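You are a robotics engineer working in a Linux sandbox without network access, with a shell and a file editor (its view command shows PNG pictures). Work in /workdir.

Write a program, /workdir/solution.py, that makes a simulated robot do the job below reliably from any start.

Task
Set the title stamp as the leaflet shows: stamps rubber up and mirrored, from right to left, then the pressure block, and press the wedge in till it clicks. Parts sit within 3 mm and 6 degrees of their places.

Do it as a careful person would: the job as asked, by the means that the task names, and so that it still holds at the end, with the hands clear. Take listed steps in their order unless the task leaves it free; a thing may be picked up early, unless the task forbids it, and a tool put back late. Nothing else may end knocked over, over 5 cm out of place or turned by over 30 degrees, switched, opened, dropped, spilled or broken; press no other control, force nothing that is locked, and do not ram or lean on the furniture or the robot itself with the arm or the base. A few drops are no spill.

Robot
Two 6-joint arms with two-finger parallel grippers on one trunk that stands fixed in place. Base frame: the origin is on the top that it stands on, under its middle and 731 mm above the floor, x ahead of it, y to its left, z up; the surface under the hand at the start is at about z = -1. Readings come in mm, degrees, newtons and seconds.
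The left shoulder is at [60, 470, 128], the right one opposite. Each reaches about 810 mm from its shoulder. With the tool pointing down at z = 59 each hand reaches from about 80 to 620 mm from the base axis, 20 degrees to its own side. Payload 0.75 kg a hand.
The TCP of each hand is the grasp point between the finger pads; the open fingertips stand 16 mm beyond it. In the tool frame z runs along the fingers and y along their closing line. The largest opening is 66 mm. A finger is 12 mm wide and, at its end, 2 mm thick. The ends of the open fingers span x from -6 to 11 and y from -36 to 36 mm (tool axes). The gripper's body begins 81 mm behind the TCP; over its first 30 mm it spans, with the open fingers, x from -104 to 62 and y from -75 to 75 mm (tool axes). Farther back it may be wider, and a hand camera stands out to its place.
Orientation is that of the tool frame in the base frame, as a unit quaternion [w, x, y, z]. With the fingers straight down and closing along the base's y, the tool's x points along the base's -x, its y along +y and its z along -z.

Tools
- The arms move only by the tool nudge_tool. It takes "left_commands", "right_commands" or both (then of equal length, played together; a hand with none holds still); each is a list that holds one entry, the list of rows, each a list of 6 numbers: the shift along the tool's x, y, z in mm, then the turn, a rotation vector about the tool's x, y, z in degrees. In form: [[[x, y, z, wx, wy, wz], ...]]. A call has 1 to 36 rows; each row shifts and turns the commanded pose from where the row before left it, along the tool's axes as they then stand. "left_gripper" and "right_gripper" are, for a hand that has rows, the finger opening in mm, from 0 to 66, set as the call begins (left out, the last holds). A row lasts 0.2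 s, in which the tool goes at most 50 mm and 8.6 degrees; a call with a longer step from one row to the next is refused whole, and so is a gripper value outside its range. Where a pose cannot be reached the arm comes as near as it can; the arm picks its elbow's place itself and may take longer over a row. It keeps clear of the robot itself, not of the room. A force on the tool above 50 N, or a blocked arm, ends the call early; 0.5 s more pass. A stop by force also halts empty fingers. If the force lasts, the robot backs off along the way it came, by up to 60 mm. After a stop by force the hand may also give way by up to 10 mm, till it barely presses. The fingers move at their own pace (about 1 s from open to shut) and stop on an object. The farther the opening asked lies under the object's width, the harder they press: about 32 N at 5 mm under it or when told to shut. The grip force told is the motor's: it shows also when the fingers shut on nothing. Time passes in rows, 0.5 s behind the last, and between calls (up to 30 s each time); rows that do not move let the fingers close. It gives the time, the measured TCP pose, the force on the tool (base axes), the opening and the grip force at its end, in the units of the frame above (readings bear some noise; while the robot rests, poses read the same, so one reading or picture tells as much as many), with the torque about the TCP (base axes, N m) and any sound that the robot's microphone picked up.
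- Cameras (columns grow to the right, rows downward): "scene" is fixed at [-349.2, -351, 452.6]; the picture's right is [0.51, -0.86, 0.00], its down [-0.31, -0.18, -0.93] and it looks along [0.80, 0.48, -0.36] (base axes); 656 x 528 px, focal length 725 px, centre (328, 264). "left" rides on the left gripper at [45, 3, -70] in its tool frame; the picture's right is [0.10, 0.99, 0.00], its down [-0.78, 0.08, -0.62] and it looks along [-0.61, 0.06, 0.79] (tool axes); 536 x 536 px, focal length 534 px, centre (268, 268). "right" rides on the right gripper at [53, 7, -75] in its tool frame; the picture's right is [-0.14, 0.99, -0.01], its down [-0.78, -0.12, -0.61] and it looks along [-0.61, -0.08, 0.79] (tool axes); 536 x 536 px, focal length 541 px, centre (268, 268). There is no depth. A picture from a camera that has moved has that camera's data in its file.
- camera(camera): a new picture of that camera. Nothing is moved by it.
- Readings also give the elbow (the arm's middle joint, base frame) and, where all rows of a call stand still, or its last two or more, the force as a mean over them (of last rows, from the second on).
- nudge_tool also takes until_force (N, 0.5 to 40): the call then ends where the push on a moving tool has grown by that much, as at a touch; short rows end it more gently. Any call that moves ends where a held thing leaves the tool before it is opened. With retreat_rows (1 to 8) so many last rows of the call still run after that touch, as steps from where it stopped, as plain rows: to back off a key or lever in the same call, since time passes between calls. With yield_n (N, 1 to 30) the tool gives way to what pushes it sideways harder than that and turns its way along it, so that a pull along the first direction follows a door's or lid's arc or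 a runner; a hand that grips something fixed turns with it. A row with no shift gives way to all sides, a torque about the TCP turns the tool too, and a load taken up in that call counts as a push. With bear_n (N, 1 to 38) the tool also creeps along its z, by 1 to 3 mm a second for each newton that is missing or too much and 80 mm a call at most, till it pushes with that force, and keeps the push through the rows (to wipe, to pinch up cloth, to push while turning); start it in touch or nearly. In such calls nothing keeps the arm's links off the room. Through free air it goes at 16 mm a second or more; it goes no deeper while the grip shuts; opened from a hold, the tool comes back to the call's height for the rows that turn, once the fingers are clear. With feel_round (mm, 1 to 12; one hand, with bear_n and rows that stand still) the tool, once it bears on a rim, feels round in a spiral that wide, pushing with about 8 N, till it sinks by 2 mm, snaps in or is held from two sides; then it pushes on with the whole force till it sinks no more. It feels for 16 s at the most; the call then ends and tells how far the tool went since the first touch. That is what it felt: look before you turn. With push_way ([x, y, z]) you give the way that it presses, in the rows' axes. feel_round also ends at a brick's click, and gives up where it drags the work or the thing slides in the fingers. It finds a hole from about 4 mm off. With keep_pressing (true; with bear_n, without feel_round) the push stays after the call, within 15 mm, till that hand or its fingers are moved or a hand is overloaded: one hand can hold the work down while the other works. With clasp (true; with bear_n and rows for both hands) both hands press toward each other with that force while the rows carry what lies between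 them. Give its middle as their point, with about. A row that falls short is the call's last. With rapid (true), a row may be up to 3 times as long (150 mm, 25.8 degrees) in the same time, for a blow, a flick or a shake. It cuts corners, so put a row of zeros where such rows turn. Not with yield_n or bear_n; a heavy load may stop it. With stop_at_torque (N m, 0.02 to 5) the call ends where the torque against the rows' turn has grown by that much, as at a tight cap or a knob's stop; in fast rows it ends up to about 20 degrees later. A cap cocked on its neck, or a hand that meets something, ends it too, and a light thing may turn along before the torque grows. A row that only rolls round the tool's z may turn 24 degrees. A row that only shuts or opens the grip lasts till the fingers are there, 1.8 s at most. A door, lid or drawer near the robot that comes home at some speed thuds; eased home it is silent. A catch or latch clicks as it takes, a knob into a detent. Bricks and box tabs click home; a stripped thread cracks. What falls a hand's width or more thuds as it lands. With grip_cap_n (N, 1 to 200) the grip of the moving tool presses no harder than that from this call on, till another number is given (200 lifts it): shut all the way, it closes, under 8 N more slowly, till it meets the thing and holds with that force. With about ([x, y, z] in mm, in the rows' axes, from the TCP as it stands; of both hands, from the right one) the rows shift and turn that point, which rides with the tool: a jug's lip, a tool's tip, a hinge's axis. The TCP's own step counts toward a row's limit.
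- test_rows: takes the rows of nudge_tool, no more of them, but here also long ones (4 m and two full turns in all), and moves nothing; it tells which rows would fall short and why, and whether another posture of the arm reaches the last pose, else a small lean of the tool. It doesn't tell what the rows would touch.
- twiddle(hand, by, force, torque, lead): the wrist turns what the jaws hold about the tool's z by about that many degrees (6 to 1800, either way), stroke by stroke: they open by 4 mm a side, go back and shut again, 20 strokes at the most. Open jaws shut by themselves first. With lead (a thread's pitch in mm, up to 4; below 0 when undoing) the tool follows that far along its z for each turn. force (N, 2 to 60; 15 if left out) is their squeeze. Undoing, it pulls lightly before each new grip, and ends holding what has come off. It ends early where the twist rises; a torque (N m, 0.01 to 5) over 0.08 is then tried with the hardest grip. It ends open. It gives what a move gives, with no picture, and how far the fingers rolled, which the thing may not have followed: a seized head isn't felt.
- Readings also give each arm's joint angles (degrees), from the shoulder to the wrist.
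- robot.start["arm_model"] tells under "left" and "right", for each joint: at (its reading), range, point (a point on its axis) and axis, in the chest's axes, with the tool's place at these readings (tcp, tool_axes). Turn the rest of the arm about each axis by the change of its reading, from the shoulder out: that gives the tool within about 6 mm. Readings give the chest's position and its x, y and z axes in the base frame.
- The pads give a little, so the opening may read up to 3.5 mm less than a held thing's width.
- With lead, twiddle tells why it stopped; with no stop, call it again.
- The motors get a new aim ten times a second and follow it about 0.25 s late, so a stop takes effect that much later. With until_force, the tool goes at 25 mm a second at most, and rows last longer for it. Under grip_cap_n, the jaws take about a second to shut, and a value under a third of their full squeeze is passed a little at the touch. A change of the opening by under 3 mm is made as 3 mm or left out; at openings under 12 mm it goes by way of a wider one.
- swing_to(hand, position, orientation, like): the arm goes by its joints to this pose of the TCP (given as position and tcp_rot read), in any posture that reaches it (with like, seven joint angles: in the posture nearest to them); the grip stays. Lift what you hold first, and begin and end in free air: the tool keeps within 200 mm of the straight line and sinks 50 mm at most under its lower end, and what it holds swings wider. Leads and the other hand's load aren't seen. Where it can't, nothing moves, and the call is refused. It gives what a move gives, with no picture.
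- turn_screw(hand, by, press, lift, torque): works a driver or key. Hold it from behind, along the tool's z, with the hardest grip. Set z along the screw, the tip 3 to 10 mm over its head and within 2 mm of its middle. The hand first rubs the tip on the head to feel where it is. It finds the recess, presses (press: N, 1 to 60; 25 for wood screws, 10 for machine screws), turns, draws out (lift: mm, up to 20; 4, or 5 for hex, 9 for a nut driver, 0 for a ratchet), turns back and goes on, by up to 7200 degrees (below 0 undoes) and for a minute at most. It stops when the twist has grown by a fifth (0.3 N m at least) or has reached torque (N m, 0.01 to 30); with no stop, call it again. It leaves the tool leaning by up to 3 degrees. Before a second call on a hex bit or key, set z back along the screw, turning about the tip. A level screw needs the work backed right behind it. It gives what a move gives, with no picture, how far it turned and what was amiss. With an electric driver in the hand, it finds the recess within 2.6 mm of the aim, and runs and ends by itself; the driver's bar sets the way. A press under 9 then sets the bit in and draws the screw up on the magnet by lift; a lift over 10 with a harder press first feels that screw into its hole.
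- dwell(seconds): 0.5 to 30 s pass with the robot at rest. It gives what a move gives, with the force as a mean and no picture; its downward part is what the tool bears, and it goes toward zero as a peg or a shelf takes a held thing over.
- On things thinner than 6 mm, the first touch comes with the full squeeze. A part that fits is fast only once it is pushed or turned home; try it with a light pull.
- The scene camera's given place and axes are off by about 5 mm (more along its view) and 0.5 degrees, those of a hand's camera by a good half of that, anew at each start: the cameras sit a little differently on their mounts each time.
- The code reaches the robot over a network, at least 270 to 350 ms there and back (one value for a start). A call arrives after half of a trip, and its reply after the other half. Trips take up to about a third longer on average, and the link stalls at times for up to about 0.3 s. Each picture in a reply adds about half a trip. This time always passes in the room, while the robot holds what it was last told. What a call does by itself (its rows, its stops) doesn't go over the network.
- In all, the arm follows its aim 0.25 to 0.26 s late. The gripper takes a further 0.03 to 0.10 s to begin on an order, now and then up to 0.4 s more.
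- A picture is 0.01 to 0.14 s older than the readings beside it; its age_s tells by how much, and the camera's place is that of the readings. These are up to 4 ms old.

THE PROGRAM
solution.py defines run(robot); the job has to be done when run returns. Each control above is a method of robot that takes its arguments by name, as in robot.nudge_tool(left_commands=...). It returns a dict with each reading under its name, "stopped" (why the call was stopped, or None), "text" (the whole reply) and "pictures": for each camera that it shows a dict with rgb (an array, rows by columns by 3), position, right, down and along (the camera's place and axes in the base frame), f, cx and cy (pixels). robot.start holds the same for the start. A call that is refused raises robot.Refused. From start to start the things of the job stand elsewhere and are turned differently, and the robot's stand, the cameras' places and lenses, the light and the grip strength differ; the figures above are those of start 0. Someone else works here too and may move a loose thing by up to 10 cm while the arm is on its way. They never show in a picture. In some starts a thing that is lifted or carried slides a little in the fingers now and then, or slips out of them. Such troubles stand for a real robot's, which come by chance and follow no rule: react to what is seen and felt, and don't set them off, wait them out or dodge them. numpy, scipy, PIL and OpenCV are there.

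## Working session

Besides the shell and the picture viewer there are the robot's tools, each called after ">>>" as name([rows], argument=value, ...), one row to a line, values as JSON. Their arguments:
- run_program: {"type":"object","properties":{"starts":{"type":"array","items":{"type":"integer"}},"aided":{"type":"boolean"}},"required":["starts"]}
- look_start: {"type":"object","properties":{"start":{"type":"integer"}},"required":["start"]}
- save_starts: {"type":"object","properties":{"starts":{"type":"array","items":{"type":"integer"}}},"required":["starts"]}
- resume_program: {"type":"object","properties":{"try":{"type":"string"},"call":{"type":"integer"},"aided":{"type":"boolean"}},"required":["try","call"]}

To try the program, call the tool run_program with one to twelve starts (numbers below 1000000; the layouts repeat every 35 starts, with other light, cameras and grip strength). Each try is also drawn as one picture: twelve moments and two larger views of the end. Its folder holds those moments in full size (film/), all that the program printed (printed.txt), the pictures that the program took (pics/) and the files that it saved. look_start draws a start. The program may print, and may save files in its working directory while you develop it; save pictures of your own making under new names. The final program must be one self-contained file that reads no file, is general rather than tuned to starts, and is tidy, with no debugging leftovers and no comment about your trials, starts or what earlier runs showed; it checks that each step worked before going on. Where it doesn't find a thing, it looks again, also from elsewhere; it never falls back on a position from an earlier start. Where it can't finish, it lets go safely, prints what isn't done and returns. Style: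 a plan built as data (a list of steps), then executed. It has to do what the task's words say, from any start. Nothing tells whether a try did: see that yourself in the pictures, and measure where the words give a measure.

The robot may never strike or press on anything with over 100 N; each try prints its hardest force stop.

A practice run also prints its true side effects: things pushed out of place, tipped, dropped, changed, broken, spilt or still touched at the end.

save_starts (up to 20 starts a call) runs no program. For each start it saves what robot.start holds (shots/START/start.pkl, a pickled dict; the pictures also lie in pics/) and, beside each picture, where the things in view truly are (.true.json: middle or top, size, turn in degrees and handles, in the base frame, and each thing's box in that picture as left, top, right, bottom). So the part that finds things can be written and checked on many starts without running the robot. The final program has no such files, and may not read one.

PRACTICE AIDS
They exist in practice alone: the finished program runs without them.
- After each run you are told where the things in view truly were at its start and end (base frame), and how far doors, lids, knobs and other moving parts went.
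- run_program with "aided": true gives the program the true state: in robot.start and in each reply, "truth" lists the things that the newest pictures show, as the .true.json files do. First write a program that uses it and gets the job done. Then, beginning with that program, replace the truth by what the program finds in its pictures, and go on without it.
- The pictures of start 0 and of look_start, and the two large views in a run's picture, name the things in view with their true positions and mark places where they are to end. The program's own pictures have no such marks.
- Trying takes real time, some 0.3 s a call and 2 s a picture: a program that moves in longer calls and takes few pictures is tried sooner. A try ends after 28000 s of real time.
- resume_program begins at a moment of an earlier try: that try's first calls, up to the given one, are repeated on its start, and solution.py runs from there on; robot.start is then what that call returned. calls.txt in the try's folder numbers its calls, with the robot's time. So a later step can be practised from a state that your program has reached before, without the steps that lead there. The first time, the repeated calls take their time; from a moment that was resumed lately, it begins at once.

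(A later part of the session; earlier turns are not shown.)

```bash
cd /workdir && cat src/e_parts.py src/f_find.py
```

```text
# ------------------------------------------------------------------ what the parts look like

STROKE = 2.4
OVAL = [(4.3 * np.cos(a), 5.5 * np.sin(a)) for a in np.linspace(0, 2 * np.pi, 25)]
HALF_HEART = [(0, 3.4), (1.5, 5.3), (3.5, 6), (5.5, 5.2), (6.7, 2.8), (5.8, 0), (0, -6.3)]
LETTERS = {
    "M": [[(-5, -5.5), (-5, 5.5), (0, -2), (5, 5.5), (5, -5.5)]],
    "O": [OVAL],
    "N": [[(-4, 5.5), (-4, -5.5), (4, 5.5), (4, -5.5)]],
    "T": [[(-4.6, 5.5), (4.6, 5.5)], [(0, 5.5), (0, -5.5)]],
    "H": [[(-4, 5.5), (-4, -5.5)], [(4, 5.5), (4, -5.5)], [(-4, 0), (4, 0)]],
    "F": [[(-4, 5.5), (3.5, 5.5), (3.5, -5.5)], [(3.5, 0), (-2.5, 0)]],
    "E": [[(-4, 5.5), (3.5, 5.5), (3.5, -5.5), (-4, -5.5)], [(3.5, 0), (-2.5, 0)]],
    "A": [[(-4.5, -5.5), (0, 5.5), (4.5, -5.5)], [(-2.8, -1.7), (2.8, -1.7)]],
    "Y": [[(-4.5, 5.5), (0, 0), (4.5, 5.5)], [(0, 0), (0, -5.5)]],
}
SIGNS = {
    "heart": HALF_HEART + [(-x, y) for x, y in HALF_HEART[::-1]],
    "star": [((3.1 if i % 2 else 7.2) * np.sin(i * np.pi / 5), (3.1 if i % 2 else 7.2) * np.cos(i * np.pi / 5))
             for i in range(10)],
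}
# Hue (degrees, from red towards yellow) and usual saturation of each part's body against the grey board.
COLOURS = {"M": (23, 0.65), "O": (51, 0.6), "N": (71, 0.55), "T": (149, 0.29), "H": (199, 0.4), "F": (-125, 0.35),
           "E": (-50, 0.26), "A": (45, 0.17), "Y": (0, 0), "heart": (14, 0.32), "star": (0, 0),
           "block": (58, 0.32), "wedge": (73, 0.7)}

GLYPHS = list(LETTERS) + list(SIGNS)
GLYPH_HEIGHT = 14.1


@lru_cache(None)
def glyph_bitmap(name):
    """The mirrored sign as it looks on the rubber: 20 x 20 mm at 10 pixels a mm, rows along +y."""
    bitmap = np.zeros((201, 201), np.uint8)
    lines = [np.round(np.multiply(line, 10) + 100).astype(np.int32) for line in LETTERS.get(name) or [SIGNS[name]]]
    if name in LETTERS:
        return cv2.polylines(bitmap, lines, False, 1, int(10 * STROKE))
    return cv2.fillPoly(bitmap, lines, 1)


def glyph_edges(name):
    edges = []
    for contour in cv2.findContours(glyph_bitmap(name), cv2.RETR_LIST, cv2.CHAIN_APPROX_NONE)[0]:
        corners = [np.r_[(p[0] - 100) / 10, GLYPH_HEIGHT] for p in cv2.approxPolyDP(contour, 1.2, True)]
        edges += [(a, b, UP, UP, (0, 0, 0, 0.7)) for a, b in zip(corners, np.roll(corners, 1, 0)) if norm(a - b) > 1.2]
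    return edges


FACE_SPOTS = np.array([(x, y) for x in np.arange(-7.5, 8, 0.5) for y in np.arange(-7.5, 8, 0.5) if np.hypot(x, y) < 8])


def standardised(values):
    values = values - values.mean(axis=-1, keepdims=True)
    return values / (np.linalg.norm(values, axis=-1, keepdims=True) + 1e-6)


@lru_cache(None)
def glyph_templates(step):
    """Lightness at FACE_SPOTS of every glyph, turned in steps of so many degrees: [glyph, turn, spot]."""
    spots = np.array([FACE_SPOTS @ turn(z=angle)[:2, :2] for angle in range(0, 360, step)]) * 10 + 100
    return standardised(np.array([sample(blur(1 - np.float32(glyph_bitmap(g)), 5), spots) for g in GLYPHS]))


def box_corners(half):
    return np.array(list(itertools.product((-1, 1), repeat=3))) * half


class Kind:
    """One sort of part. Its frame: origin in its middle, axes those of the holder when it is set."""

    def __init__(self, name):
        self.name, self.is_stamp = name, name in GLYPHS
        flat, on_edge, over = turn(y=90), turn(x=90), turn(x=180)
        if self.is_stamp:
            self.half, self.grip_height = np.array([9, 9, 14.5]), 3.5
            foot, top, pad = rectangle(8.8, 8.8, -14.5), rectangle(8.8, 8.8, 12), rectangle(8.5, 8.5, 13.5)
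            edges = (ring_edges(foot, -UP, CREASE) + post_edges(foot, top) + ring_edges(top, UP, FIRST_FACE)
                     + ring_edges(pad, UP, RIM))
            self.outlines = [(flat, 360), (over, 90), (np.eye(4), 90)]
        elif name == "block":
            self.half, self.grip_height = np.array([7.0, 9, 13]), 4.5
            edges = solid_edges(rectangle(6.8, 8.8, -12.8), rectangle(6.8, 8.8, 12.8))
            self.outlines = [(np.eye(4), 180), (flat, 180), (on_edge, 180)]
        else:
            self.half, self.grip_height = np.array([5.0, 9, 16]), 6.0
            edges = solid_edges(rectangle(3, 8.85, -15.8), rectangle(4.8, 8.85, -6.8), rectangle(4.8, 8.85, 15.8))
            self.outlines = [(flat, 360), (on_edge, 360), (np.eye(4), 180), (over, 180)]
        self.rough_wire = Wire(edges, piece=30)
        self.body_wire = Wire(edges)
        self.wire = Wire(edges + glyph_edges(name)) if self.is_stamp else self.body_wire
        self.twins = [np.eye(4)] + [turn(z=180)] * (name in ("O", "N", "H", "block", "wedge"))
        faces = [n for n in np.vstack([np.eye(3), -np.eye(3)]) if not (self.is_stamp and n[2] > 0)]
        self.paint_normals = np.repeat(faces, 4, axis=0)
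        self.paint_spots = self.half * [n + 0.62 * (a * np.roll(n, 1) + b * np.roll(n, 2))
                                        for n in faces for a in (-1, 1) for b in (-1, 1)]

    def resting(self, stance, x, y, yaw, level):
        """Its pose on a level surface."""
        return shift(x, y, level + np.abs(stance[2, :3]) @ self.half) @ turn(z=yaw) @ stance

    def likeness(self, tints):
        """How much each colour looks like its body's, 0 to 1."""
        hue, saturation = COLOURS[self.name]
        found = np.hypot(tints[..., 1], tints[..., 2])
        if not saturation:
            return np.exp(-(found / 0.08) ** 2)
        off = (np.degrees(np.arctan2(tints[..., 2], tints[..., 1])) - hue + 180) % 360 - 180
        ratio = np.log((found + 0.01) / saturation)
        return np.exp(-(off / (16 if 0 < hue < 90 else 28)) ** 4 - (ratio / 0.8) ** 4)


KINDS = {name: Kind(name) for name in COLOURS}


@dataclass(eq=False)
class Part:
    """A part as it was seen. It is named once its glyph has been read, and guessed till seen from close by."""
    kind: Kind
    pose: np.ndarray
    score: float = 1.0
    named: bool = False
    guessed: bool = False

    @property
    def place(self):
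        return self.pose[:3, 3]

    @property
    def box(self):
        return self.pose, self.kind.half

    @property
    def corners(self):
        return apply(self.pose, box_corners(self.kind.half))

    @property
    def level(self):
        return self.corners[:, 2].min()

    @property
    def upright(self):
        return self.pose[2, 2] > 0.8


def holder_wire():
    mark = rectangle(5.1, 2.6, HOLDER_TOP) + [-106.4, -14.2, 0]
    return Wire(ring_edges(rectangle(*HOLDER_HALF, HOLDER_TOP), UP, (0, 1, 1, 0.7))
                + ring_edges(rectangle(*CHANNEL_HALF + 1.5, HOLDER_TOP), UP, (0, 0, 0.4, 0))
                + ring_edges(rectangle(*CHANNEL_HALF, HOLDER_TOP - 1.5), UP, (0, 0, 0.2, 0.4))
                + ring_edges(mark, UP, (0, 3, 3, 3)), piece=20)


HOLDER_WIRE = holder_wire()

# ------------------------------------------------------------------ finding parts in a picture


def level_at(place):
    """Height of the surface under this place: the board's or the table's."""
    return 0.0 if np.all(np.abs(place[:2] - BOARD_MIDDLE) < BOARD_HALF + 2) else TABLE_LEVEL


def plane_cells(view, height, near=None):
    """Millimetre cells of a level plane, over what the view shows of the work area or round a near place."""
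    places = view.on_plane(view.all_pixels()[::8, ::8], height).reshape(-1, 2)
    reach = 1.7 * (view.eye[2, 3] - height) + 60
    low = np.max([places.min(0), view.eye[:2, 3] - reach, BOARD_MIDDLE - BOARD_HALF - 130], axis=0)
    high = np.min([places.max(0), view.eye[:2, 3] + reach, BOARD_MIDDLE + BOARD_HALF + [130, 45]], axis=0)
    if near is not None:
        low, high = np.maximum(low, near[:2] - 45), np.minimum(high, near[:2] + 45)
    spans = [np.arange(a, max(b, a + 2)) for a, b in zip(low, high)]
    return np.stack(np.meshgrid(*spans, [height], indexing="ij"), axis=-1)[:, :, 0]


def peaks_of(cells, strength, least, most):
    peaks = (strength > least) & (strength >= cv2.dilate(strength, np.ones((15, 15))))
    return cells[peaks][np.argsort(-strength[peaks])[:most]]


def paint_scores(view, kind, poses, hidden=None):
    """How well the colours on the faces in sight suit this kind, for each pose."""
    likeness = np.float32(kind.likeness(view.tints))
    points = kind.paint_spots @ poses[:, :3, :3].swapaxes(-1, -2) + poses[:, None, :3, 3]
    sight = view.eye[:3, 3] - points
    facing = (kind.paint_normals @ poses[:, :3, :3].swapaxes(-1, -2) * sight).sum(-1) / np.linalg.norm(sight, axis=-1)
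    pixels = view.project(points)
    weights = np.maximum(facing - 0.15, 0) * sample(view.clear, pixels)
    if hidden is not None:
        weights *= ~hidden(view.eye[:3, 3], points)
    return ((weights * sample(likeness, pixels)).sum(axis=1) + 0.1) / (weights.sum(axis=1) + 0.2)


def read_face(view, T):
    """Match of the rubber face at pose T with every glyph in each quarter turn: [glyph, turn]."""
    pixels = view.project(apply(T, np.c_[FACE_SPOTS, np.full(len(FACE_SPOTS), GLYPH_HEIGHT)]))
    seen = sample(view.clear, pixels) > 0.99
    eye = apply(inverse(T), view.eye[:3, 3])
    if seen.mean() < 0.8 or eye[2] - GLYPH_HEIGHT < 0.2 * norm(eye):
        return np.zeros((len(GLYPHS), 4))
    return standardised(glyph_templates(90)[..., seen]) @ standardised(sample(view.light, pixels)[seen])


def glyph_match(view, kind, T):
    """Match of the rubber face at pose T with this kind's glyph; 0 if another glyph or turn suits it better."""
    match = read_face(view, T)
    own = match[GLYPHS.index(kind.name), 0]
    return own if own > match.max() - 0.02 else 0.0


def standing_stamps(view, level, near=None):
    """Stamps that stand rubber up on this level, found and named by their dark glyphs."""
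    cells = plane_cells(view, level + 14.5 + GLYPH_HEIGHT, near)
    light = sample(view.light, view.project(cells))
    ink = 1 - (light + 1) / (cv2.morphologyEx(light, cv2.MORPH_CLOSE, np.ones((13, 13))) + 1)
    inked = (blur(np.maximum(ink - 0.15, 0) * view.shows(cells), 4.0) > 0.04) & view.shows(cells)
    face = np.pad(FACE_SPOTS, ((0, 0), (0, 1)))

    def matches(places, thinned):
        patches = sample(view.light, view.project(places[:, None] + face[::thinned]))
        return standardised(glyph_templates(10)[..., ::thinned]) @ standardised(patches).T

    strength = np.zeros(inked.shape, np.float32)
    strength[inked] = matches(cells[inked], 5).max(axis=(0, 1))
    found = []
    for seed in peaks_of(cells, strength, 0.65, 30):
        match = matches(seed[None], 1)[..., 0]
        likely = (match > match.max() - 0.07) & (match >= np.maximum(np.roll(match, 1, 1), np.roll(match, -1, 1)))
        fits = []
        for glyph, angle in np.argwhere(likely):
            kind = KINDS[GLYPHS[glyph]]
            T, share = fit_wire([view], kind.wire, kind.resting(np.eye(4), *seed[:2], 10 * angle, level))
            if glyph_match(view, kind, T) > 0.72 and share > 0.52 and paint_scores(view, kind, T[None])[0] > 0.25:
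                fits.append(Part(kind, T, share + glyph_match(view, kind, T), named=True))
        found += sorted(fits, key=lambda part: part.score)[-1:]
    return found


def odd_patches(view, level, known, near=None):
    """Places that differ from the bare surface and that no known box explains, each with its colours."""
    tints = view.tints
    board = view.covers(shift(*BOARD_MIDDLE, level / 2), np.r_[BOARD_HALF, 0.1 - level / 2])
    free = (view.clear > 0) & (board if level == 0 else ~grown(board, 5))
    for T, half in known:
        free &= ~view.covers(T, half + 1.5)
    if free.sum() < 500:
        return []
    ground = np.median(tints[free], axis=0)
    colour = np.hypot(tints[..., 1] - ground[1], tints[..., 2] - ground[2]) / 0.15
    detail = np.abs(tints[..., 0] - blur(tints[..., 0], 6.0)) / 0.1
    odd = np.maximum(np.clip(colour - 0.4, 0, 1) * free, np.clip(detail - 0.5, 0, 1) * ~grown(~free, 17))
    cells = plane_cells(view, level + 10, near)
    patches = []
    for seed in peaks_of(cells, blur(sample(np.float32(odd), view.project(cells)), 7.0), 0.15, 6):
        spots = view.project(seed + np.pad(FACE_SPOTS[::3], ((0, 0), (0, 1))))
        patches.append((seed, sample(tints, spots)))
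    return patches


def outline_score(views, kind, T, hidden=None):
    """How well a part at this pose explains the views, by edges and colour."""
    edges, shares = np.array([edge_scores(view, kind.body_wire, T[None], 1.5, hidden) for view in views])[..., 0].T
    paints = np.array([paint_scores(view, kind, T[None], hidden)[0] for view in views])
    return float(np.average(edges * (0.4 + 0.6 * paints), weights=shares + 1e-6))


def rough_scores(views, kind, poses, hidden=None):
    widths = [max(2.0, 1.2 * view.focal / norm(poses[0, :3, 3] - view.eye[:3, 3])) for view in views]
    return sum(edge_scores(view, kind.rough_wire, poses, width, hidden)[0] for view, width in zip(views, widths))


def best_outline(views, kind, seed, level, hidden=None):
    """The part of this kind, resting on this level near the seed, that suits the views best."""
    nudges = np.array([shift(x, y) for x in np.arange(-10, 11, 2.0) for y in np.arange(-10, 11, 2.0)])
    fits = []
    for stance, span in kind.outlines:
        middle = views[0].on_plane(views[0].project(seed), kind.resting(stance, 0, 0, 0, level)[2, 3])
        poses = np.array([kind.resting(stance, *middle, yaw, level) for yaw in range(0, span, 10)])
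        poses = (nudges[:, None] @ poses).reshape(-1, 4, 4)
        paint = np.mean([paint_scores(view, kind, poses) for view in views], axis=0)
        likely = paint >= np.percentile(paint, 70)
        rough = poses[likely][np.argmax(rough_scores(views, kind, poses[likely], hidden) * (0.4 + 0.6 * paint[likely]))]
        for way in (0, 180)[:1 + (span == 360)]:
            T = fit_wire(views, kind.body_wire, moved(rough, np.r_[0, 0, 0, 0, 0, way]), hidden=hidden)[0]
            fits.append(Part(kind, T, outline_score(views, kind, T, hidden)))
    return max(fits, key=lambda part: part.score)


def refit(view, part, freedom=FLAT, hidden=None):
    """The part as this view shows it, sought along the rows of freedom; its score is the share of edges that fit.

    It stays close to where it was unless a pose farther off fits clearly better."""
    kind = part.kind
    steps = np.array(list(itertools.product(np.linspace(-1.5, 1.5, 11), repeat=3))) @ freedom[:3]
    poses = np.array([moved(part.pose, step) for step in steps])
    wire = kind.wire if part.named else kind.body_wire
    near = fit_wire([view], wire, part.pose, freedom / 16, hidden=hidden)
    far = fit_wire([view], wire, poses[np.argmax(rough_scores([view], kind, poses, hidden))], freedom, hidden=hidden)
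    T, share = far if far[1] > near[1] + 0.04 else near
    trace("    refit", view.n, kind.name, step_between(part.pose, T), near[1], far[1], "seen", edge_scores(view, wire, T[None], 1.5, hidden)[1][0], "paint", paint_scores(view, kind, T[None], hidden)[0], "glyph", glyph_match(view, kind, T) if part.named else "-")
    if edge_scores(view, wire, T[None], 1.5, hidden)[1] < 0.2 or paint_scores(view, kind, T[None], hidden) < 0.2:
        share = 0.0
    return Part(kind, T, share, part.named)


def hidden_by(boxes):
    """A test of which points these boxes hide from an eye."""
    return lambda eye, points: np.any([behind_box(eye, points, T, half - 0.6) for T, half in boxes], axis=0)


def read_leaflet(view):
    """The stamps' names from right to left in the leaflet's drawing of the holder from above, or None."""
    sheet = np.stack(np.meshgrid(np.arange(-220, 220, 0.4), np.arange(0, 300, 0.4), [0.0]), axis=-1)[:, :, 0]
    pixels = np.float32(view.project(apply(LEAFLET, sheet)))
    light = sample(view.light, pixels)
    dark = (light < 0.6 * cv2.morphologyEx(light, cv2.MORPH_CLOSE, np.ones((65, 5)))) & (sample(view.clear, pixels) > 0)
    for outline in cv2.findContours(np.uint8(dark), cv2.RETR_LIST, cv2.CHAIN_APPROX_NONE)[0]:
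        short, long = sorted(cv2.minAreaRect(outline)[1])
        if short < 25 or not 5.5 < long / short < 8:
            continue
        corners = rectangle(*HOLDER_HALF, 0)[:, :2]
        drawn = outline[np.argmax(outline[:, 0] @ np.sign(corners).T, axis=0)]
        warp = cv2.getPerspectiveTransform(np.float32(corners), np.float32(drawn))
        nudges = np.array(list(itertools.product(np.arange(-2, 2.1, 0.5), repeat=2)))
        spots = np.vstack([size * FACE_SPOTS + nudges[:, None] for size in (0.92, 1.0)])
        matches = []
        for x in np.arange(CHANNEL_HALF[0] - 9, 24 - CHANNEL_HALF[0], -18):
            where = cv2.perspectiveTransform(spots + [x, 0], warp)
            matches.append((glyph_templates(90)[:, 0] @ standardised(sample(light, where)).T).max(axis=1))
        trace("leaflet", drawn[0] * 0.4 - [220, 0], np.max(matches, axis=1), np.diff(np.sort(matches, axis=1))[:, -1])
        if np.max(matches, axis=1).min() > 0.6:
            return [GLYPHS[index] for index in np.argmax(matches, axis=1)]
    return None
```

```bash
cd /workdir && cat src/g_arm.py src/h_room.py src/i_hand.py
```

```text
# ------------------------------------------------------------------ an arm and its errors

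JOINT_LOW = np.array([-150, -60, 30, -150, 14, -168.0])
JOINT_HIGH = np.array([150, 63, 160, 150, 119, 168.0])
SLACK = 6.0
ELBOW_OUTWARD = 90.0
# Likely errors: the base's pose against the board, the zeros of joints 2 to 6, the camera's pose on the hand.
ERROR_SPREAD = np.array([30, 30, 12, 0.4, 0.4, 8] + [0.6, 0.6, 3, 3, 3] + [2.7] * 3 + [0.25] * 3, float)
READING_NOISE = np.diag([0.15] * 3 + [0.04] * 3) ** 2


def read_tool(reply, hand):
    w, x, y, z = reply[hand + "_tcp_rot"]
    return pose(Rotation.from_quat([x, y, z, w]).as_matrix(), reply[hand + "_position"])


def about_axis(axis, degrees):
    """Rotation matrices about y (1) or z (2), for any number of angles."""
    cos, sin = np.cos(np.radians(degrees)), np.sin(np.radians(degrees))
    out = np.zeros(np.shape(degrees) + (3, 3))
    i, j = (axis + 1) % 3, (axis + 2) % 3
    out[..., axis, axis], out[..., i, i], out[..., j, j], out[..., i, j], out[..., j, i] = 1, cos, cos, -sin, sin
    return out


class Arm:
    """Kinematics of one arm, and how it differs from its readings, learnt from where its camera was."""

    def __init__(self, name, start):
        model = start["arm_model"][name]
        shoulder, elbow, wrist = (np.array(model["point"][i]) for i in (1, 3, 5))
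        self.shoulder = shoulder + start["chest position"]
        self.upper, self.fore, self.tool = norm(elbow - shoulder), norm(wrist - elbow), norm(model["tcp"] - wrist)
        self.crank = np.degrees(np.arccos((elbow - shoulder)[2] / self.upper)) - model["at"][1]
        self.given_mount = inverse(read_tool(start, name)) @ camera_pose(start["pictures"][name])
        self.rough_base = np.eye(4)
        self.errors = np.zeros(len(ERROR_SPREAD))
        self.sightings = []

    def elbow(self, q):
        upper = about_axis(2, q[..., 0]) @ about_axis(1, q[..., 1] + self.crank)
        return self.shoulder + self.upper * upper[..., 2]

    def forward(self, q):
        """The tool's pose as the robot reads it at these joint angles."""
        fore = about_axis(2, q[..., 0]) @ about_axis(1, q[..., 1] + q[..., 2])
        out = np.zeros(q.shape[:-1] + (4, 4))
        out[..., :3, :3] = fore @ about_axis(2, q[..., 3]) @ about_axis(1, q[..., 4]) @ about_axis(2, q[..., 5])
        out[..., :3, 3] = self.elbow(q) + self.fore * fore[..., 2] + self.tool * out[..., :3, 2]
        out[..., 3, 3] = 1
        return out

    def backward(self, T):
        """The joint angles for a pose as the robot reads it; beyond its reach the elbow comes out straight."""
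        wrist = T[..., :3, 3] - self.tool * T[..., :3, 2] - self.shoulder
        span = np.linalg.norm(wrist, axis=-1)
        bend = np.arccos(np.clip((span ** 2 - self.upper ** 2 - self.fore ** 2) / (2 * self.upper * self.fore), -1, 1))
        rise = np.arctan2(self.fore * np.sin(bend), self.upper + self.fore * np.cos(bend))
        q1 = np.degrees(np.arctan2(wrist[..., 1], wrist[..., 0]))
        q2 = np.degrees(np.arccos(wrist[..., 2] / span) - rise) - self.crank
        q3 = np.degrees(bend) + self.crank
        R = (about_axis(2, q1) @ about_axis(1, q2 + q3)).swapaxes(-1, -2) @ T[..., :3, :3]
        hand = np.degrees([np.arctan2(R[..., 1, 2], R[..., 0, 2]), np.arccos(np.clip(R[..., 2, 2], -1, 1)),
                           np.arctan2(R[..., 2, 1], -R[..., 2, 0])])
        return np.stack([q1, q2, q3, *hand], axis=-1)

    def leeway(self, q):
        """Degrees left to the nearest limit; below zero the posture is not to be taken."""
        outward = (self.elbow(q)[..., 1] - self.shoulder[1]) * np.sign(self.shoulder[1])
        return np.minimum(np.minimum(q - JOINT_LOW, JOINT_HIGH - q).min(axis=-1), (ELBOW_OUTWARD - outward) / 5)

    def base(self, errors=None):
        return moved(self.rough_base, (self.errors if errors is None else errors)[:6])

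    def mount(self, errors=None):
        return moved(self.given_mount, (self.errors if errors is None else errors)[11:])

    def true_tool(self, q, errors=None):
        """Where the tool truly is, in the board's frame."""
        errors = self.errors if errors is None else errors
        return self.base(errors) @ self.forward(q + np.r_[0, errors[6:11]])

    def joints_for(self, T):
        return self.backward(inverse(self.base()) @ T) - np.r_[0, self.errors[6:11]]

    def learn(self, q, eye, covariance):
        """Takes in that the camera was at this pose, and fits the errors to all such sightings."""
        self.sightings.append((q, eye, np.linalg.cholesky(np.linalg.inv(covariance + READING_NOISE)).T))
        joints, eyes, weights = (np.array(column) for column in zip(*self.sightings))

        def misfit(scaled):
            expected = self.true_tool(joints, scaled * ERROR_SPREAD) @ self.mount(scaled * ERROR_SPREAD)
            turns = Rotation.from_matrix(eyes[:, :3, :3] @ expected[:, :3, :3].swapaxes(1, 2))
            miss = np.c_[eyes[:, :3, 3] - expected[:, :3, 3], turns.as_rotvec(degrees=True)]
            return np.r_[np.einsum("nij,nj->ni", weights, miss).ravel(), scaled]

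        self.errors = ERROR_SPREAD * least_squares(misfit, self.errors / ERROR_SPREAD, loss="soft_l1", f_scale=2).x

    def loads(self, q):
        """A measure of the weight that each joint bears."""
        near = q + np.vstack([np.zeros(6), np.eye(6)])
        T = self.forward(near)
        height = 0.09 * self.elbow(near)[:, 2] + 0.11 * (T[:, 2, 3] - 0.7 * self.tool * T[:, 2, 2])
        return height[0] - height[1:]


class Lag:
    """Degrees by which each joint trails its command, from weight and friction; learnt by a Kalman filter."""

    def __init__(self, arm):
        self.arm = arm
        self.way = np.zeros(6)
        self.gains = np.array([[0, 0, 0.17, 0], [0.7, -0.88, 0.38, 0.37], [-0.1, 0, 0.45, 0],
                               [0, -8, 0.2, 0], [0, -8, 0.2, 0], [0, 0, 0.2, 0]])
        self.covariance = np.array([np.diag([0.3, load, 0.15, 0.15]) ** 2 for load in (0, 0.4, 0.4, 3, 3, 0)])

    def terms(self, q):
        loads = self.arm.loads(q)
        return np.stack([np.ones(6), loads, self.way, self.way * np.abs(loads)], axis=-1)

    def command(self, before, after):
        self.way = np.clip(self.way + (after - before) / 0.03, -1, 1)
        return after + (self.gains * self.terms(after)).sum(axis=1)

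    def learn(self, command, q):
        terms = self.terms(q)
        self.covariance[:, 0, 0] += 0.04 ** 2
        pull = np.einsum("jab,jb->ja", self.covariance, terms)
        gain = pull / ((pull * terms).sum(axis=1, keepdims=True) + 0.1 ** 2)
        self.gains += gain * np.clip(command - q - (self.gains * terms).sum(axis=1), -1, 1)[:, None]
        self.covariance -= gain[:, :, None] * pull[:, None, :]

# ------------------------------------------------------------------ the gripper's shape and the room round it

TIP = np.array([3.8, 0.0, 16.4])
WIDE = 66.0
# Sections of a finger in the tool's frame: z, least and greatest x, inner and outer y beyond half the opening.
FINGER = np.array([[16.4, -1.5, 9, 0, 2], [0, -7.3, 14.8, 1.6, 10], [-20, -14.5, 21, 3.5, 16], [-50, -27, 32, 6.5, 26]])
# The rail, the camera and the motor's housing: middle and half size.
GRIPPER_BODY = [((0, 0, -98), (35, 75, 17)), ((50, 0, -73), (12, 14, 11)), ((-90, 0, -122), (25, 22, 23))]
# The trunk's foot, the trunk and the arms' feet, in the base frame.
ROBOT_BODY = [((0, 0), (60, 60, 110)), ((-45, 0), (70, 40, 600)), ((60, 470), (60, 60, 160)), ((60, -470), (60, 60, 160))]
LEAFLET = shift(0, 203, TABLE_LEVEL) @ turn(x=64)
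SURFACES = [(shift(z=TABLE_LEVEL - 200), np.array([2000, 2000, 200])),
            (shift(*BOARD_MIDDLE, -50), np.r_[BOARD_HALF, 50])]
HOLDER = [(np.eye(4), FENCE_HALF), (np.eye(4), np.r_[HOLDER_HALF, HOLDER_TOP])]
LEAFLET_BOX = LEAFLET @ shift(0, 148, -20), np.array([220, 160, 28])


def finger_points(gap, heights=FINGER[:, 0]):
    """Corner points of both fingers at these heights: [finger, point]."""
    sections = np.array([np.interp(-np.array(heights), -FINGER[:, 0], column) for column in FINGER.T]).T
    one = np.array([(x, gap / 2 + y, z) for z, low, high, inner, outer in sections
                    for x, y in ((low, inner), (high, inner), (0.75 * low + 1, outer), (0.75 * high + 1, outer),
                                 (TIP[0], outer))])
    return np.array([one, one * [1, -1, 1]])


@lru_cache(None)
def gripper_points(gap):
    """Points on the gripper at this opening, and the room that each of them needs."""
    fingers = finger_points(gap, (16.4, 10, 2, -8, -20, -35, -50)).reshape(-1, 3)
    body = [middle + np.multiply(half, (x, y, z)) for middle, half in GRIPPER_BODY
            for x in (-1, 0, 1) for y in (-1, 0, 1) for z in (-1, 1) if z > 0 or x * y]
    return np.vstack([fingers, body]), np.r_[0.5 + (TIP[2] - fingers[:, 2]) / 15, np.full(len(body), 6.0)]


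def distances(points, boxes):
    """From each point to the nearest of these boxes; below zero inside one."""
    flat = np.float32(points).reshape(-1, 3).T
    nearest = np.full(flat.shape[1], 1000, np.float32)
    for T, half in boxes:
        back = np.float32(inverse(T))
        beyond = np.abs(back[:3, :3] @ flat + back[:3, 3:]) - np.float32(half)[:, None]
        nearest = np.minimum(nearest, beyond.max(axis=0))
    return nearest.reshape(np.shape(points)[:-1])


def spread_over(poses, points):
    """The points, given in the frame of each of these poses: [pose, point]."""
    return points @ poses[..., :3, :3].swapaxes(-1, -2) + poses[..., None, :3, 3]


class Room:
    """What is known to stand where."""

    def __init__(self):
        self.loose = []
        self.row = []

    def fixtures(self):
        return SURFACES + HOLDER + [LEAFLET_BOX]

    def obstacles(self, but=None):
        return self.fixtures() + [part.box for part in self.loose + self.row if part is not but]

# ------------------------------------------------------------------ moving and looking with one hand

DOWN = turn(y=180)
ROW_PACE, ROW_LIMIT, MOST_ROWS = np.array([36.0, 8.0]), np.array([48.0, 8.4]), 36
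CAMERA_SLANT = 38.0
WAY = np.linspace(0, 1, 61)[:, None]
DETOURS = np.vstack([np.outer((2, 4, 7, 11, 16, 22), (0, -1, 0, 0, 1, 0)),
                     np.random.default_rng(0).normal(0, np.outer(np.linspace(0.3, 1.5, 200), (12, 12, 12, 9, 15, 70)))])


class Trouble(Exception):
    """Something did not go as planned."""


class Blocked(Trouble):
    """A hand or its load came down on something."""


def eased(count):
    """Shares of a way after each of so many rows, with a gentle start and a gentler end."""
    steps = np.arange(count) + 0.5
    speeds = np.minimum(np.minimum(steps / 2, (steps[::-1] / 4) ** 1.5), 1)
    return np.cumsum(speeds) / speeds.sum()


class Hand:
    """An arm with its gripper and camera. Its poses are true ones, in the board's frame."""

    def __init__(self, robot, name, room):
        self.robot, self.name, self.room = robot, name, room
        self.arm = Arm(name, robot.start)
        self.lag = Lag(self.arm)
        self.heard_click = False
        self.note(robot.start)
        self.command, self.opening = self.q, WIDE
        self.load = None
        self.rest = self.arm.backward(shift(260, 0.85 * self.arm.shoulder[1], 230) @ DOWN)

    def note(self, reply):
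        self.reply = reply
        self.q = self.arm.backward(read_tool(reply, self.name))
        self.gap = reply[self.name + "_finger_gap"]
        self.force = np.array(reply[self.name + "_contact_force"])
        self.heard_click |= any(sound in reply["text"] for sound in ("snap", "click"))

    @property
    def tool(self):
        return self.arm.true_tool(self.q)

    def send(self, commands, opening=None, **options):
        """Runs these joint commands as rows of the tool."""
        chain = [self.command]
        for command in commands:
            pieces = np.max(apart(self.arm.forward(chain[-1]), self.arm.forward(command)) / ROW_LIMIT)
            chain += list(np.linspace(chain[-1], command, int(pieces) + 2)[1:])
        poses = self.arm.forward(np.array(chain))
        rows = [np.r_[step[:3, 3], turn_of(step)].tolist() for step in np.linalg.inv(poses[:-1]) @ poses[1:]]
        if opening is not None:
            self.opening = options[self.name + "_gripper"] = float(opening)
        for first in range(0, len(rows), MOST_ROWS):
            self.note(self.robot.nudge_tool(**{self.name + "_commands": [rows[first:first + MOST_ROWS]]}, **options))
            if self.reply["stopped"] or "out of reach" in self.reply["text"]:
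                self.command, self.lag.way = self.q, np.zeros(6)
                raise Trouble(f"the {self.name} arm stopped: {self.reply['stopped'] or 'out of reach'}")
        self.command = chain[-1]

    def follow(self, path, pace=1.0, opening=None):
        """Takes the joints along this path, leading each by its lag."""
        poses = self.arm.forward(path)
        effort = np.cumsum([0] + [1e-6 + np.max(apart(*pair) / ROW_PACE) for pair in zip(poses, poses[1:])])
        marks = effort[-1] * eased(int(effort[-1] / pace) + 5)
        steps = np.array([np.interp(marks, effort, joint) for joint in path.T]).T
        self.send([self.lag.command(*pair) for pair in zip([path[0], *steps], steps)], opening)

    def push(self, T, pace=0.2, opening=None):
        """Moves the tool straight towards this pose, where it may touch something; gives how far above it stays."""
        path = self.arm.joints_for(np.array([blend(self.tool, T, share) for share in np.linspace(0, 1, 8)]))
        if self.arm.leeway(path[-1]) < -SLACK:
            raise Trouble(f"a place is beyond the {self.name} arm's reach")
        self.follow(path, pace, opening)
        return self.tool[2, 3] - T[2, 3]

    def glide(self, T, opening=None):
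        """Moves the tool straight to this pose through free air."""
        if self.push(T, 0.4, opening) > 5:
            raise Blocked(f"the {self.name} hand is held up on its way down")
        self.lag.learn(self.command, self.q)

    def settle(self, T, tolerance, opening=None):
        """Glides till the fingertips or their load are within so many mm: across, along the closing line, upward."""
        point = self.load.place if self.load else TIP
        axes = np.array([np.cross(T[:3, 1], UP), T[:3, 1], UP])
        for _ in range(6):
            self.glide(T, opening)
            if norm(axes @ (apply(self.tool, point) - apply(T, point)) / tolerance) < 1:
                break

    def rise(self, height):
        """Lifts the tool by so much, or by less at the edge of its reach."""
        for share in (1, 0.8, 0.6, 0.4, 0.2):
            above = shift(z=share * height) @ self.tool
            if self.arm.leeway(self.arm.joints_for(above)) > -SLACK:
                self.push(above, 0.4)
                break

    def set_fingers(self, opening):
        self.send([self.command] * 3, opening)

    def clearance(self, poses, gap, obstacles):
        """The room to spare round the gripper at each pose."""
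        points, needs = gripper_points(round(gap))
        robot = [(self.arm.base() @ shift(*foot), half) for foot, half in ROBOT_BODY]
        return (distances(spread_over(poses, points), obstacles + robot) - needs).min(axis=-1)

    def ways_to(self, q):
        """Joint paths to q: the straight one, then ever higher arcs, then ever wider detours."""
        yield self.q + WAY * (q - self.q)
        level = self.q + np.clip(1.25 * WAY - 0.125, 0, 1) * (q - self.q)
        hump = np.minimum(1, 6 * np.minimum(WAY, 1 - WAY))
        for detour in DETOURS:
            yield np.clip(level + hump * detour, JOINT_LOW - SLACK, JOINT_HIGH + SLACK)

    def travel(self, q, opening=None):
        """Swings the arm to these joint angles, in an arc just high enough to pass over everything."""
        obstacles = self.room.obstacles()
        rising = 40 * np.minimum(WAY, 1 - WAY)[:, 0]
        for wanted in (12, 4):
            for path in self.ways_to(q):
                poses = self.arm.true_tool(path)
                room = self.clearance(poses, max(self.gap, opening or 0), obstacles)
                if self.load:
                    room = np.minimum(room, distances(spread_over(poses, self.load.corners), obstacles).min(axis=-1))
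                at_ends = np.where(WAY[:, 0] < 0.5, room[0], room[-1])
                if np.all(room >= np.minimum(wanted, at_ends - 1 + rising)) and self.arm.leeway(path).min() >= -SLACK:
                    self.follow(path, 1.0, opening)
                    return self.lag.learn(self.command, self.q)
        raise Trouble(f"the {self.name} arm finds no free way")

    def look(self):
        """Takes a picture, fixes its pose on the board's grid and learns from that."""
        view = self.snap()
        sure = len(self.arm.sightings) > 7
        covariance = fit_grid(view, *((1.5, 0.5) if sure else (4, 1.2)))
        if covariance is not None:
            self.arm.learn(self.q, view.eye, covariance)
        return view

    def snap(self):
        picture = self.robot.camera(camera=self.name)["pictures"][self.name]
        self.q = self.arm.backward(camera_pose(picture) @ inverse(self.arm.given_mount))
        view = View(picture, self.tool @ self.arm.mount())
        for finger in finger_points(self.gap + bool(self.load)):
            view.hide(apply(self.tool, finger), 5 if len(self.arm.sightings) > 3 else 25)
        return view

    def view_from(self, point, distance, slant=0.0, headings=range(0, 360, 15)):
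        """Joint angles that aim the camera at a point, about so far off and so slanted, and their cost."""
        options = list(itertools.product(headings, (0, 12, 25, 38, 50), (1, 0.8, 1.3, 1.7)))
        poses = np.array([turn(z=heading) @ DOWN @ turn(y=CAMERA_SLANT - lean) for heading, lean, _ in options])
        _, leans, ranges = np.array(options).T
        eyes = poses @ self.arm.mount()
        poses[:, :3, 3] = point - eyes[:, :3, 3] - (distance * ranges)[:, None] * eyes[:, :3, 2]
        joints = self.arm.joints_for(poses)
        costs = np.abs(leans - slant) / 12 + 5 * np.abs(np.log(ranges)) + np.abs(joints - self.q).max(axis=1) / 120
        costs[(self.arm.leeway(joints) < 2) | (self.clearance(poses, WIDE, self.room.obstacles()) < 12)] = np.inf
        return joints[np.argmin(costs)], costs.min()

    def aim(self, point, distance, slant=0.0, headings=range(0, 360, 15)):
        q, cost = self.view_from(np.array(point, float), distance, slant, headings)
        if cost < np.inf:
            self.travel(q, WIDE)
        return cost < np.inf

    def sight_holder(self):
        """Fixes the camera's pose by the grid and tells the grid's cells apart by the holder."""
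        view = self.snap()
        expected, first = view.eye, not self.arm.sightings
        covariance = fit_grid(view, 18, 8, 30, -150) if first else fit_grid(view, 12, 6, 8, -20)
        if covariance is None:
            return False
        cells = np.array([shift(GRID * i, GRID * j) for i in range(-10, 11) for j in range(-7, 8)])
        scores, shares = edge_scores(view, HOLDER_WIRE, cells, 2.0)
        best, second = np.argsort(-scores)[:2]
        if scores[best] < 0.35:
            return False
        view.eye = inverse(cells[best]) @ view.eye
        if first:
            yaw = turn(z=turn_of(view.eye @ inverse(expected))[2])
            self.arm.rough_base = shift(*(view.eye - yaw @ expected)[:2, 3]) @ yaw @ self.arm.rough_base
        trace("holder", self.name, cells[best][:2, 3], scores[[best, second]], shares[best])
        if shares[best] < 0.9 or scores[best] < scores[second] + 0.05:
            return False
        covariance = fit_grid(view, 3, 0.9)
        if covariance is not None:
            self.arm.learn(self.q, view.eye, covariance)
        return covariance is not None

    def get_bearings(self):
        """Finds the holder, then looks at it from several sides to learn the arm's errors."""
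        side = np.sign(self.arm.shoulder[1])
        lengthwise = [[way + aside for aside in (-15, 0, 15)] for way in (0, 180)]
        for ahead, aside in ((280, 20), (280, 180), (280, -120), (380, 60), (200, 100)):
            self.arm.rough_base = inverse(shift(ahead, side * aside, 13) @ turn(z=-90))
            for headings in (sum(lengthwise, []), *lengthwise):
                if not self.arm.sightings and self.aim((0, 0, 0), 340, 0, headings):
                    self.sight_holder()
            if self.arm.sightings:
                break
        for (distance, slant), headings in itertools.product(((290, 25), (330, 0), (300, 38)), lengthwise):
            if len(self.arm.sightings) < 4 and self.aim((0, 0, 0), distance, slant, headings):
                self.sight_holder()
        if len(self.arm.sightings) < 3:
            raise Trouble(f"the {self.name} camera does not find the holder")
```

```bash
cd /workdir && cat src/j_plan.py src/k_scout.py
```

```text
# ------------------------------------------------------------------ choosing grips

HOVER = 40.0
REGRIP_COST = 2.5


@dataclass
class Move:
    """One hand takes a part by a grip (the tool's pose in the part's frame) to its slot or to a stop on the way."""
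    hand: Hand
    grip: np.ndarray
    goal: np.ndarray
    final: bool


@lru_cache(None)
def grips_of(kind):
    """All the grips of a kind, and what each costs: shallow ones hold less well."""
    options = list(itertools.product((0, 90, 180, 270), np.arange(-180, 180, 7.5), (0, 5)))
    grips = [shift(z=kind.grip_height) @ turn(z=side) @ DOWN @ turn(y=lean) @ shift(*-TIP) @ shift(z=-shallow)
             for side, lean, shallow in options]
    return np.array(grips), np.array(options)[:, 2] * 1.5


def grip_width(kind, grip):
    return 2 * kind.half[np.argmax(np.abs(grip[:3, 1]))]


def reach_costs(hand, tools, obstacles):
    """What it costs this hand to bring its tool down to each of these poses."""
    tilts = np.degrees(np.arccos(np.clip(-tools[..., 2, 2], -1, 1)))
    costs = np.where(tilts < 55, (tilts / 25) ** 2, np.inf)
    some = np.isfinite(costs)
    leeway = np.min([hand.arm.leeway(hand.arm.joints_for(shift(z=lift) @ tools[some])) for lift in (0, HOVER)], axis=0)
    costs[some] += np.where(leeway > 0, 1.5 * np.exp(-np.abs(leeway) / 5), np.inf)
    some = np.isfinite(costs)
    room = hand.clearance(tools[some], 25, obstacles)
    costs[some] += np.where(room > 0, 1.5 * np.exp(-np.abs(room) / 2), np.inf)
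    return costs


def free_spots(hands, room, part):
    """Places on the board with room all round where the part can be put down to be taken anew."""
    spots = np.array([(x, y, 10) for x in range(-300, 301, 15) for y in range(-90, 141, 15)], float)
    space = distances(spots, HOLDER + [other.box for other in room.loose if other is not part])
    spots, space = spots[space > 27], space[space > 27]
    ranges = [np.linalg.norm((spots - apply(hand.arm.base(), hand.arm.shoulder))[:, :2], axis=1) for hand in hands]
    chosen = []
    for effort in [np.maximum(*ranges)] * 3 + [np.abs(reach - 470) + np.abs(spots[:, 0]) / 3 for reach in ranges] * 2:
        fresh = np.all([np.linalg.norm(spots - spot, axis=1) > 50 for spot in chosen], axis=0)
        chosen.append(spots[np.argmin(np.where(fresh, effort - 2 * np.minimum(space, 50), np.inf))])
    return chosen


def plan_move(hands, room, part, slot):
    """The first move of the cheapest chain of grips that brings the part into its slot, or None."""
    kind, obstacles = part.kind, room.obstacles(but=part)
    grips, extras = grips_of(kind)

    def costs_at(places):
        return np.hstack([reach_costs(hand, np.array(places)[:, None] @ grips, obstacles) + extras / 2 for hand in hands])

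    goals = [slot @ twin for twin in kind.twins]
    over_row = np.maximum(-(np.array(goals)[:, None] @ grips)[..., 0, 2], 0)
    setting = costs_at(goals) + np.tile(np.where(np.abs(grips[:, 1, 1]) > 0.9, 6 * over_row, np.inf), len(hands))
    taking = costs_at([part.pose])
    totals = taking + np.where(part.named or not kind.is_stamp, setting, np.inf)
    if totals.min() > REGRIP_COST + taking.min() + setting.min():
        stances = [np.eye(4)] + ([] if part.upright else [turn(y=90) @ turn(z=roll) for roll in range(0, 360, 90)])
        stops = [kind.resting(stance, *spot[:2], yaw, 0.0)
                 for spot in free_spots(hands, room, part) for stance in stances for yaw in range(0, 360, 30)]
        stopping, onward = costs_at(stops), setting
        for _ in range(3):
            onward = np.vstack([setting, stopping + REGRIP_COST + (stopping + onward.min(axis=0)).min(axis=1)[:, None]])
        goals, totals = goals + stops, np.vstack([totals, taking + onward[len(setting):]])
    goal, best = np.unravel_index(totals.argmin(), totals.shape)
    if totals[goal, best] == np.inf:
        return None
    return Move(hands[best // len(grips)], grips[best % len(grips)], goals[goal], goal < len(setting))

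# ------------------------------------------------------------------ keeping track of the parts

SURVEY = [(side * x, y) for side in (1, -1) for x, y in ((60, -40), (190, -40), (320, -40), (320, 100), (190, 100), (60, 100))]
SURROUNDINGS = [(side * x, y) for side in (1, -1) for x, y in ((90, -160), (270, -160), (430, -60), (430, 120), (290, 220), (90, 190))]
SEEN, SURE = 0.33, 0.42


class Scout:
    """Looks for parts with the hands' cameras and keeps the room up to date."""

    def __init__(self, hands, room):
        self.hands, self.room = hands, room

    def use(self, hand):
        """Sends the other hand to its rest."""
        for other in self.hands:
            if other is not hand and np.abs(other.q - other.rest)[:3].max() > 3:
                other.travel(other.rest)
        return hand

    def view_of(self, point, distance, slant=0.0, headings=range(0, 360, 15)):
        """A view of this point by whichever hand has it easier, or None."""
        point = np.array(point, float)
        hand = min(self.hands, key=lambda hand: hand.view_from(point, distance, slant, headings)[1])
        return hand.look() if self.use(hand).aim(point, distance, slant, headings) else None

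    def enter(self, part):
        """Notes a part, in place of whatever was thought to be there."""
        self.room.loose = [other for other in self.room.loose if norm(other.place - part.place) > 14] + [part]

    def note_stamps(self, view, level=0.0):
        in_row = hidden_by([part.box for part in self.room.row] + SURFACES)
        for part in standing_stamps(view, level):
            if rests(part, self.room) and not in_row(view.eye[:3, 3], part.place + GLYPH_HEIGHT * UP):
                self.enter(part)

    def note_others(self, view, kinds, level=0.0):
        """Notes parts of these kinds, however they lie, wherever the view shows something unexplained."""
        known = HOLDER + [LEAFLET_BOX] + [part.box for part in self.room.row + self.room.loose if part.named]
        for seed, tints in odd_patches(view, level, known):
            fits = [best_outline([view], kind, seed, level) for kind in kinds if kind.likeness(tints).mean() > 0.2]
            for part in fits:
                rivals = [other.score for other in self.room.loose if norm(other.place - part.place) < 20]
                if part.score > max(rivals + [SEEN]) and view.shows(part.corners).all() and rests(part, self.room):
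                    trace("noted", part.kind.name, part.place, part.score)
                    part.guessed = True
                    self.enter(part)

    def survey(self):
        views = [view for view in (self.view_of((x, y, 0), 300) for x, y in SURVEY) if view]
        for view in views:
            self.note_stamps(view)
        for view in views:
            self.note_others(view, [KINDS["block"], KINDS["wedge"]])

    def inspect(self, part):
        """Looks closely from three sides at a part known only by its outline, and keeps or drops it."""
        views = [self.view_of(part.place, 150, 38, range(way - 30, way + 31, 15)) for way in (330, 90, 210)]
        views = [view for view in views if view]
        self.room.loose.remove(part)
        for view in views:
            self.note_stamps(view, part.level)
        if not views or any(other.named and norm(other.place - part.place) < 14 for other in self.room.loose):
            return
        hidden = hidden_by(self.room.obstacles())
        found = best_outline(views, part.kind, part.place, part.level, hidden)
        trace("inspected", found.kind.name, found.place, found.pose[:3, 2], found.score)
        if found.score > SURE:
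            self.enter(found)

    def recall(self, kind):
        """The known parts of this kind, each made sure of."""
        while guesses := [part for part in self.room.loose if part.kind is kind and part.guessed]:
            self.inspect(guesses[0])
        return [part for part in self.room.loose if part.kind is kind]

    def scan(self, place, kinds=(), slant=0.0):
        """Notes the stamps that stand round this place, and parts of these kinds however they lie."""
        view = self.view_of(np.r_[place[:2], 0], 300, slant)
        for level in (0.0, TABLE_LEVEL) if view else ():
            self.note_stamps(view, level)
            self.note_others(view, kinds, level)

    def find(self, kind, count, near):
        """The parts of this kind; till so many are known, it searches outward from a place."""
        places = [near] + sorted(SURVEY + SURROUNDINGS, key=lambda place: norm(place - near[:2]))
        for slant, place in itertools.product((0, 25), places):
            if len(self.recall(kind)) < count:
                self.scan(place, [kind], slant)
        return self.recall(kind)

    def read_title(self):
        for x, distance in ((135, 220), (135, 300), (60, 260), (0, 330), (-135, 330)):
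            for headings in ((90,), range(45, 136, 15)):
                view = self.view_of(apply(LEAFLET, (x, 50, 0)), distance, 50, headings)
                title = view and read_leaflet(view)
                if title:
                    return title
        raise Trouble("the leaflet cannot be read")


def rests(part, room):
    return abs(level_at(part.place) - part.level) < 1
```

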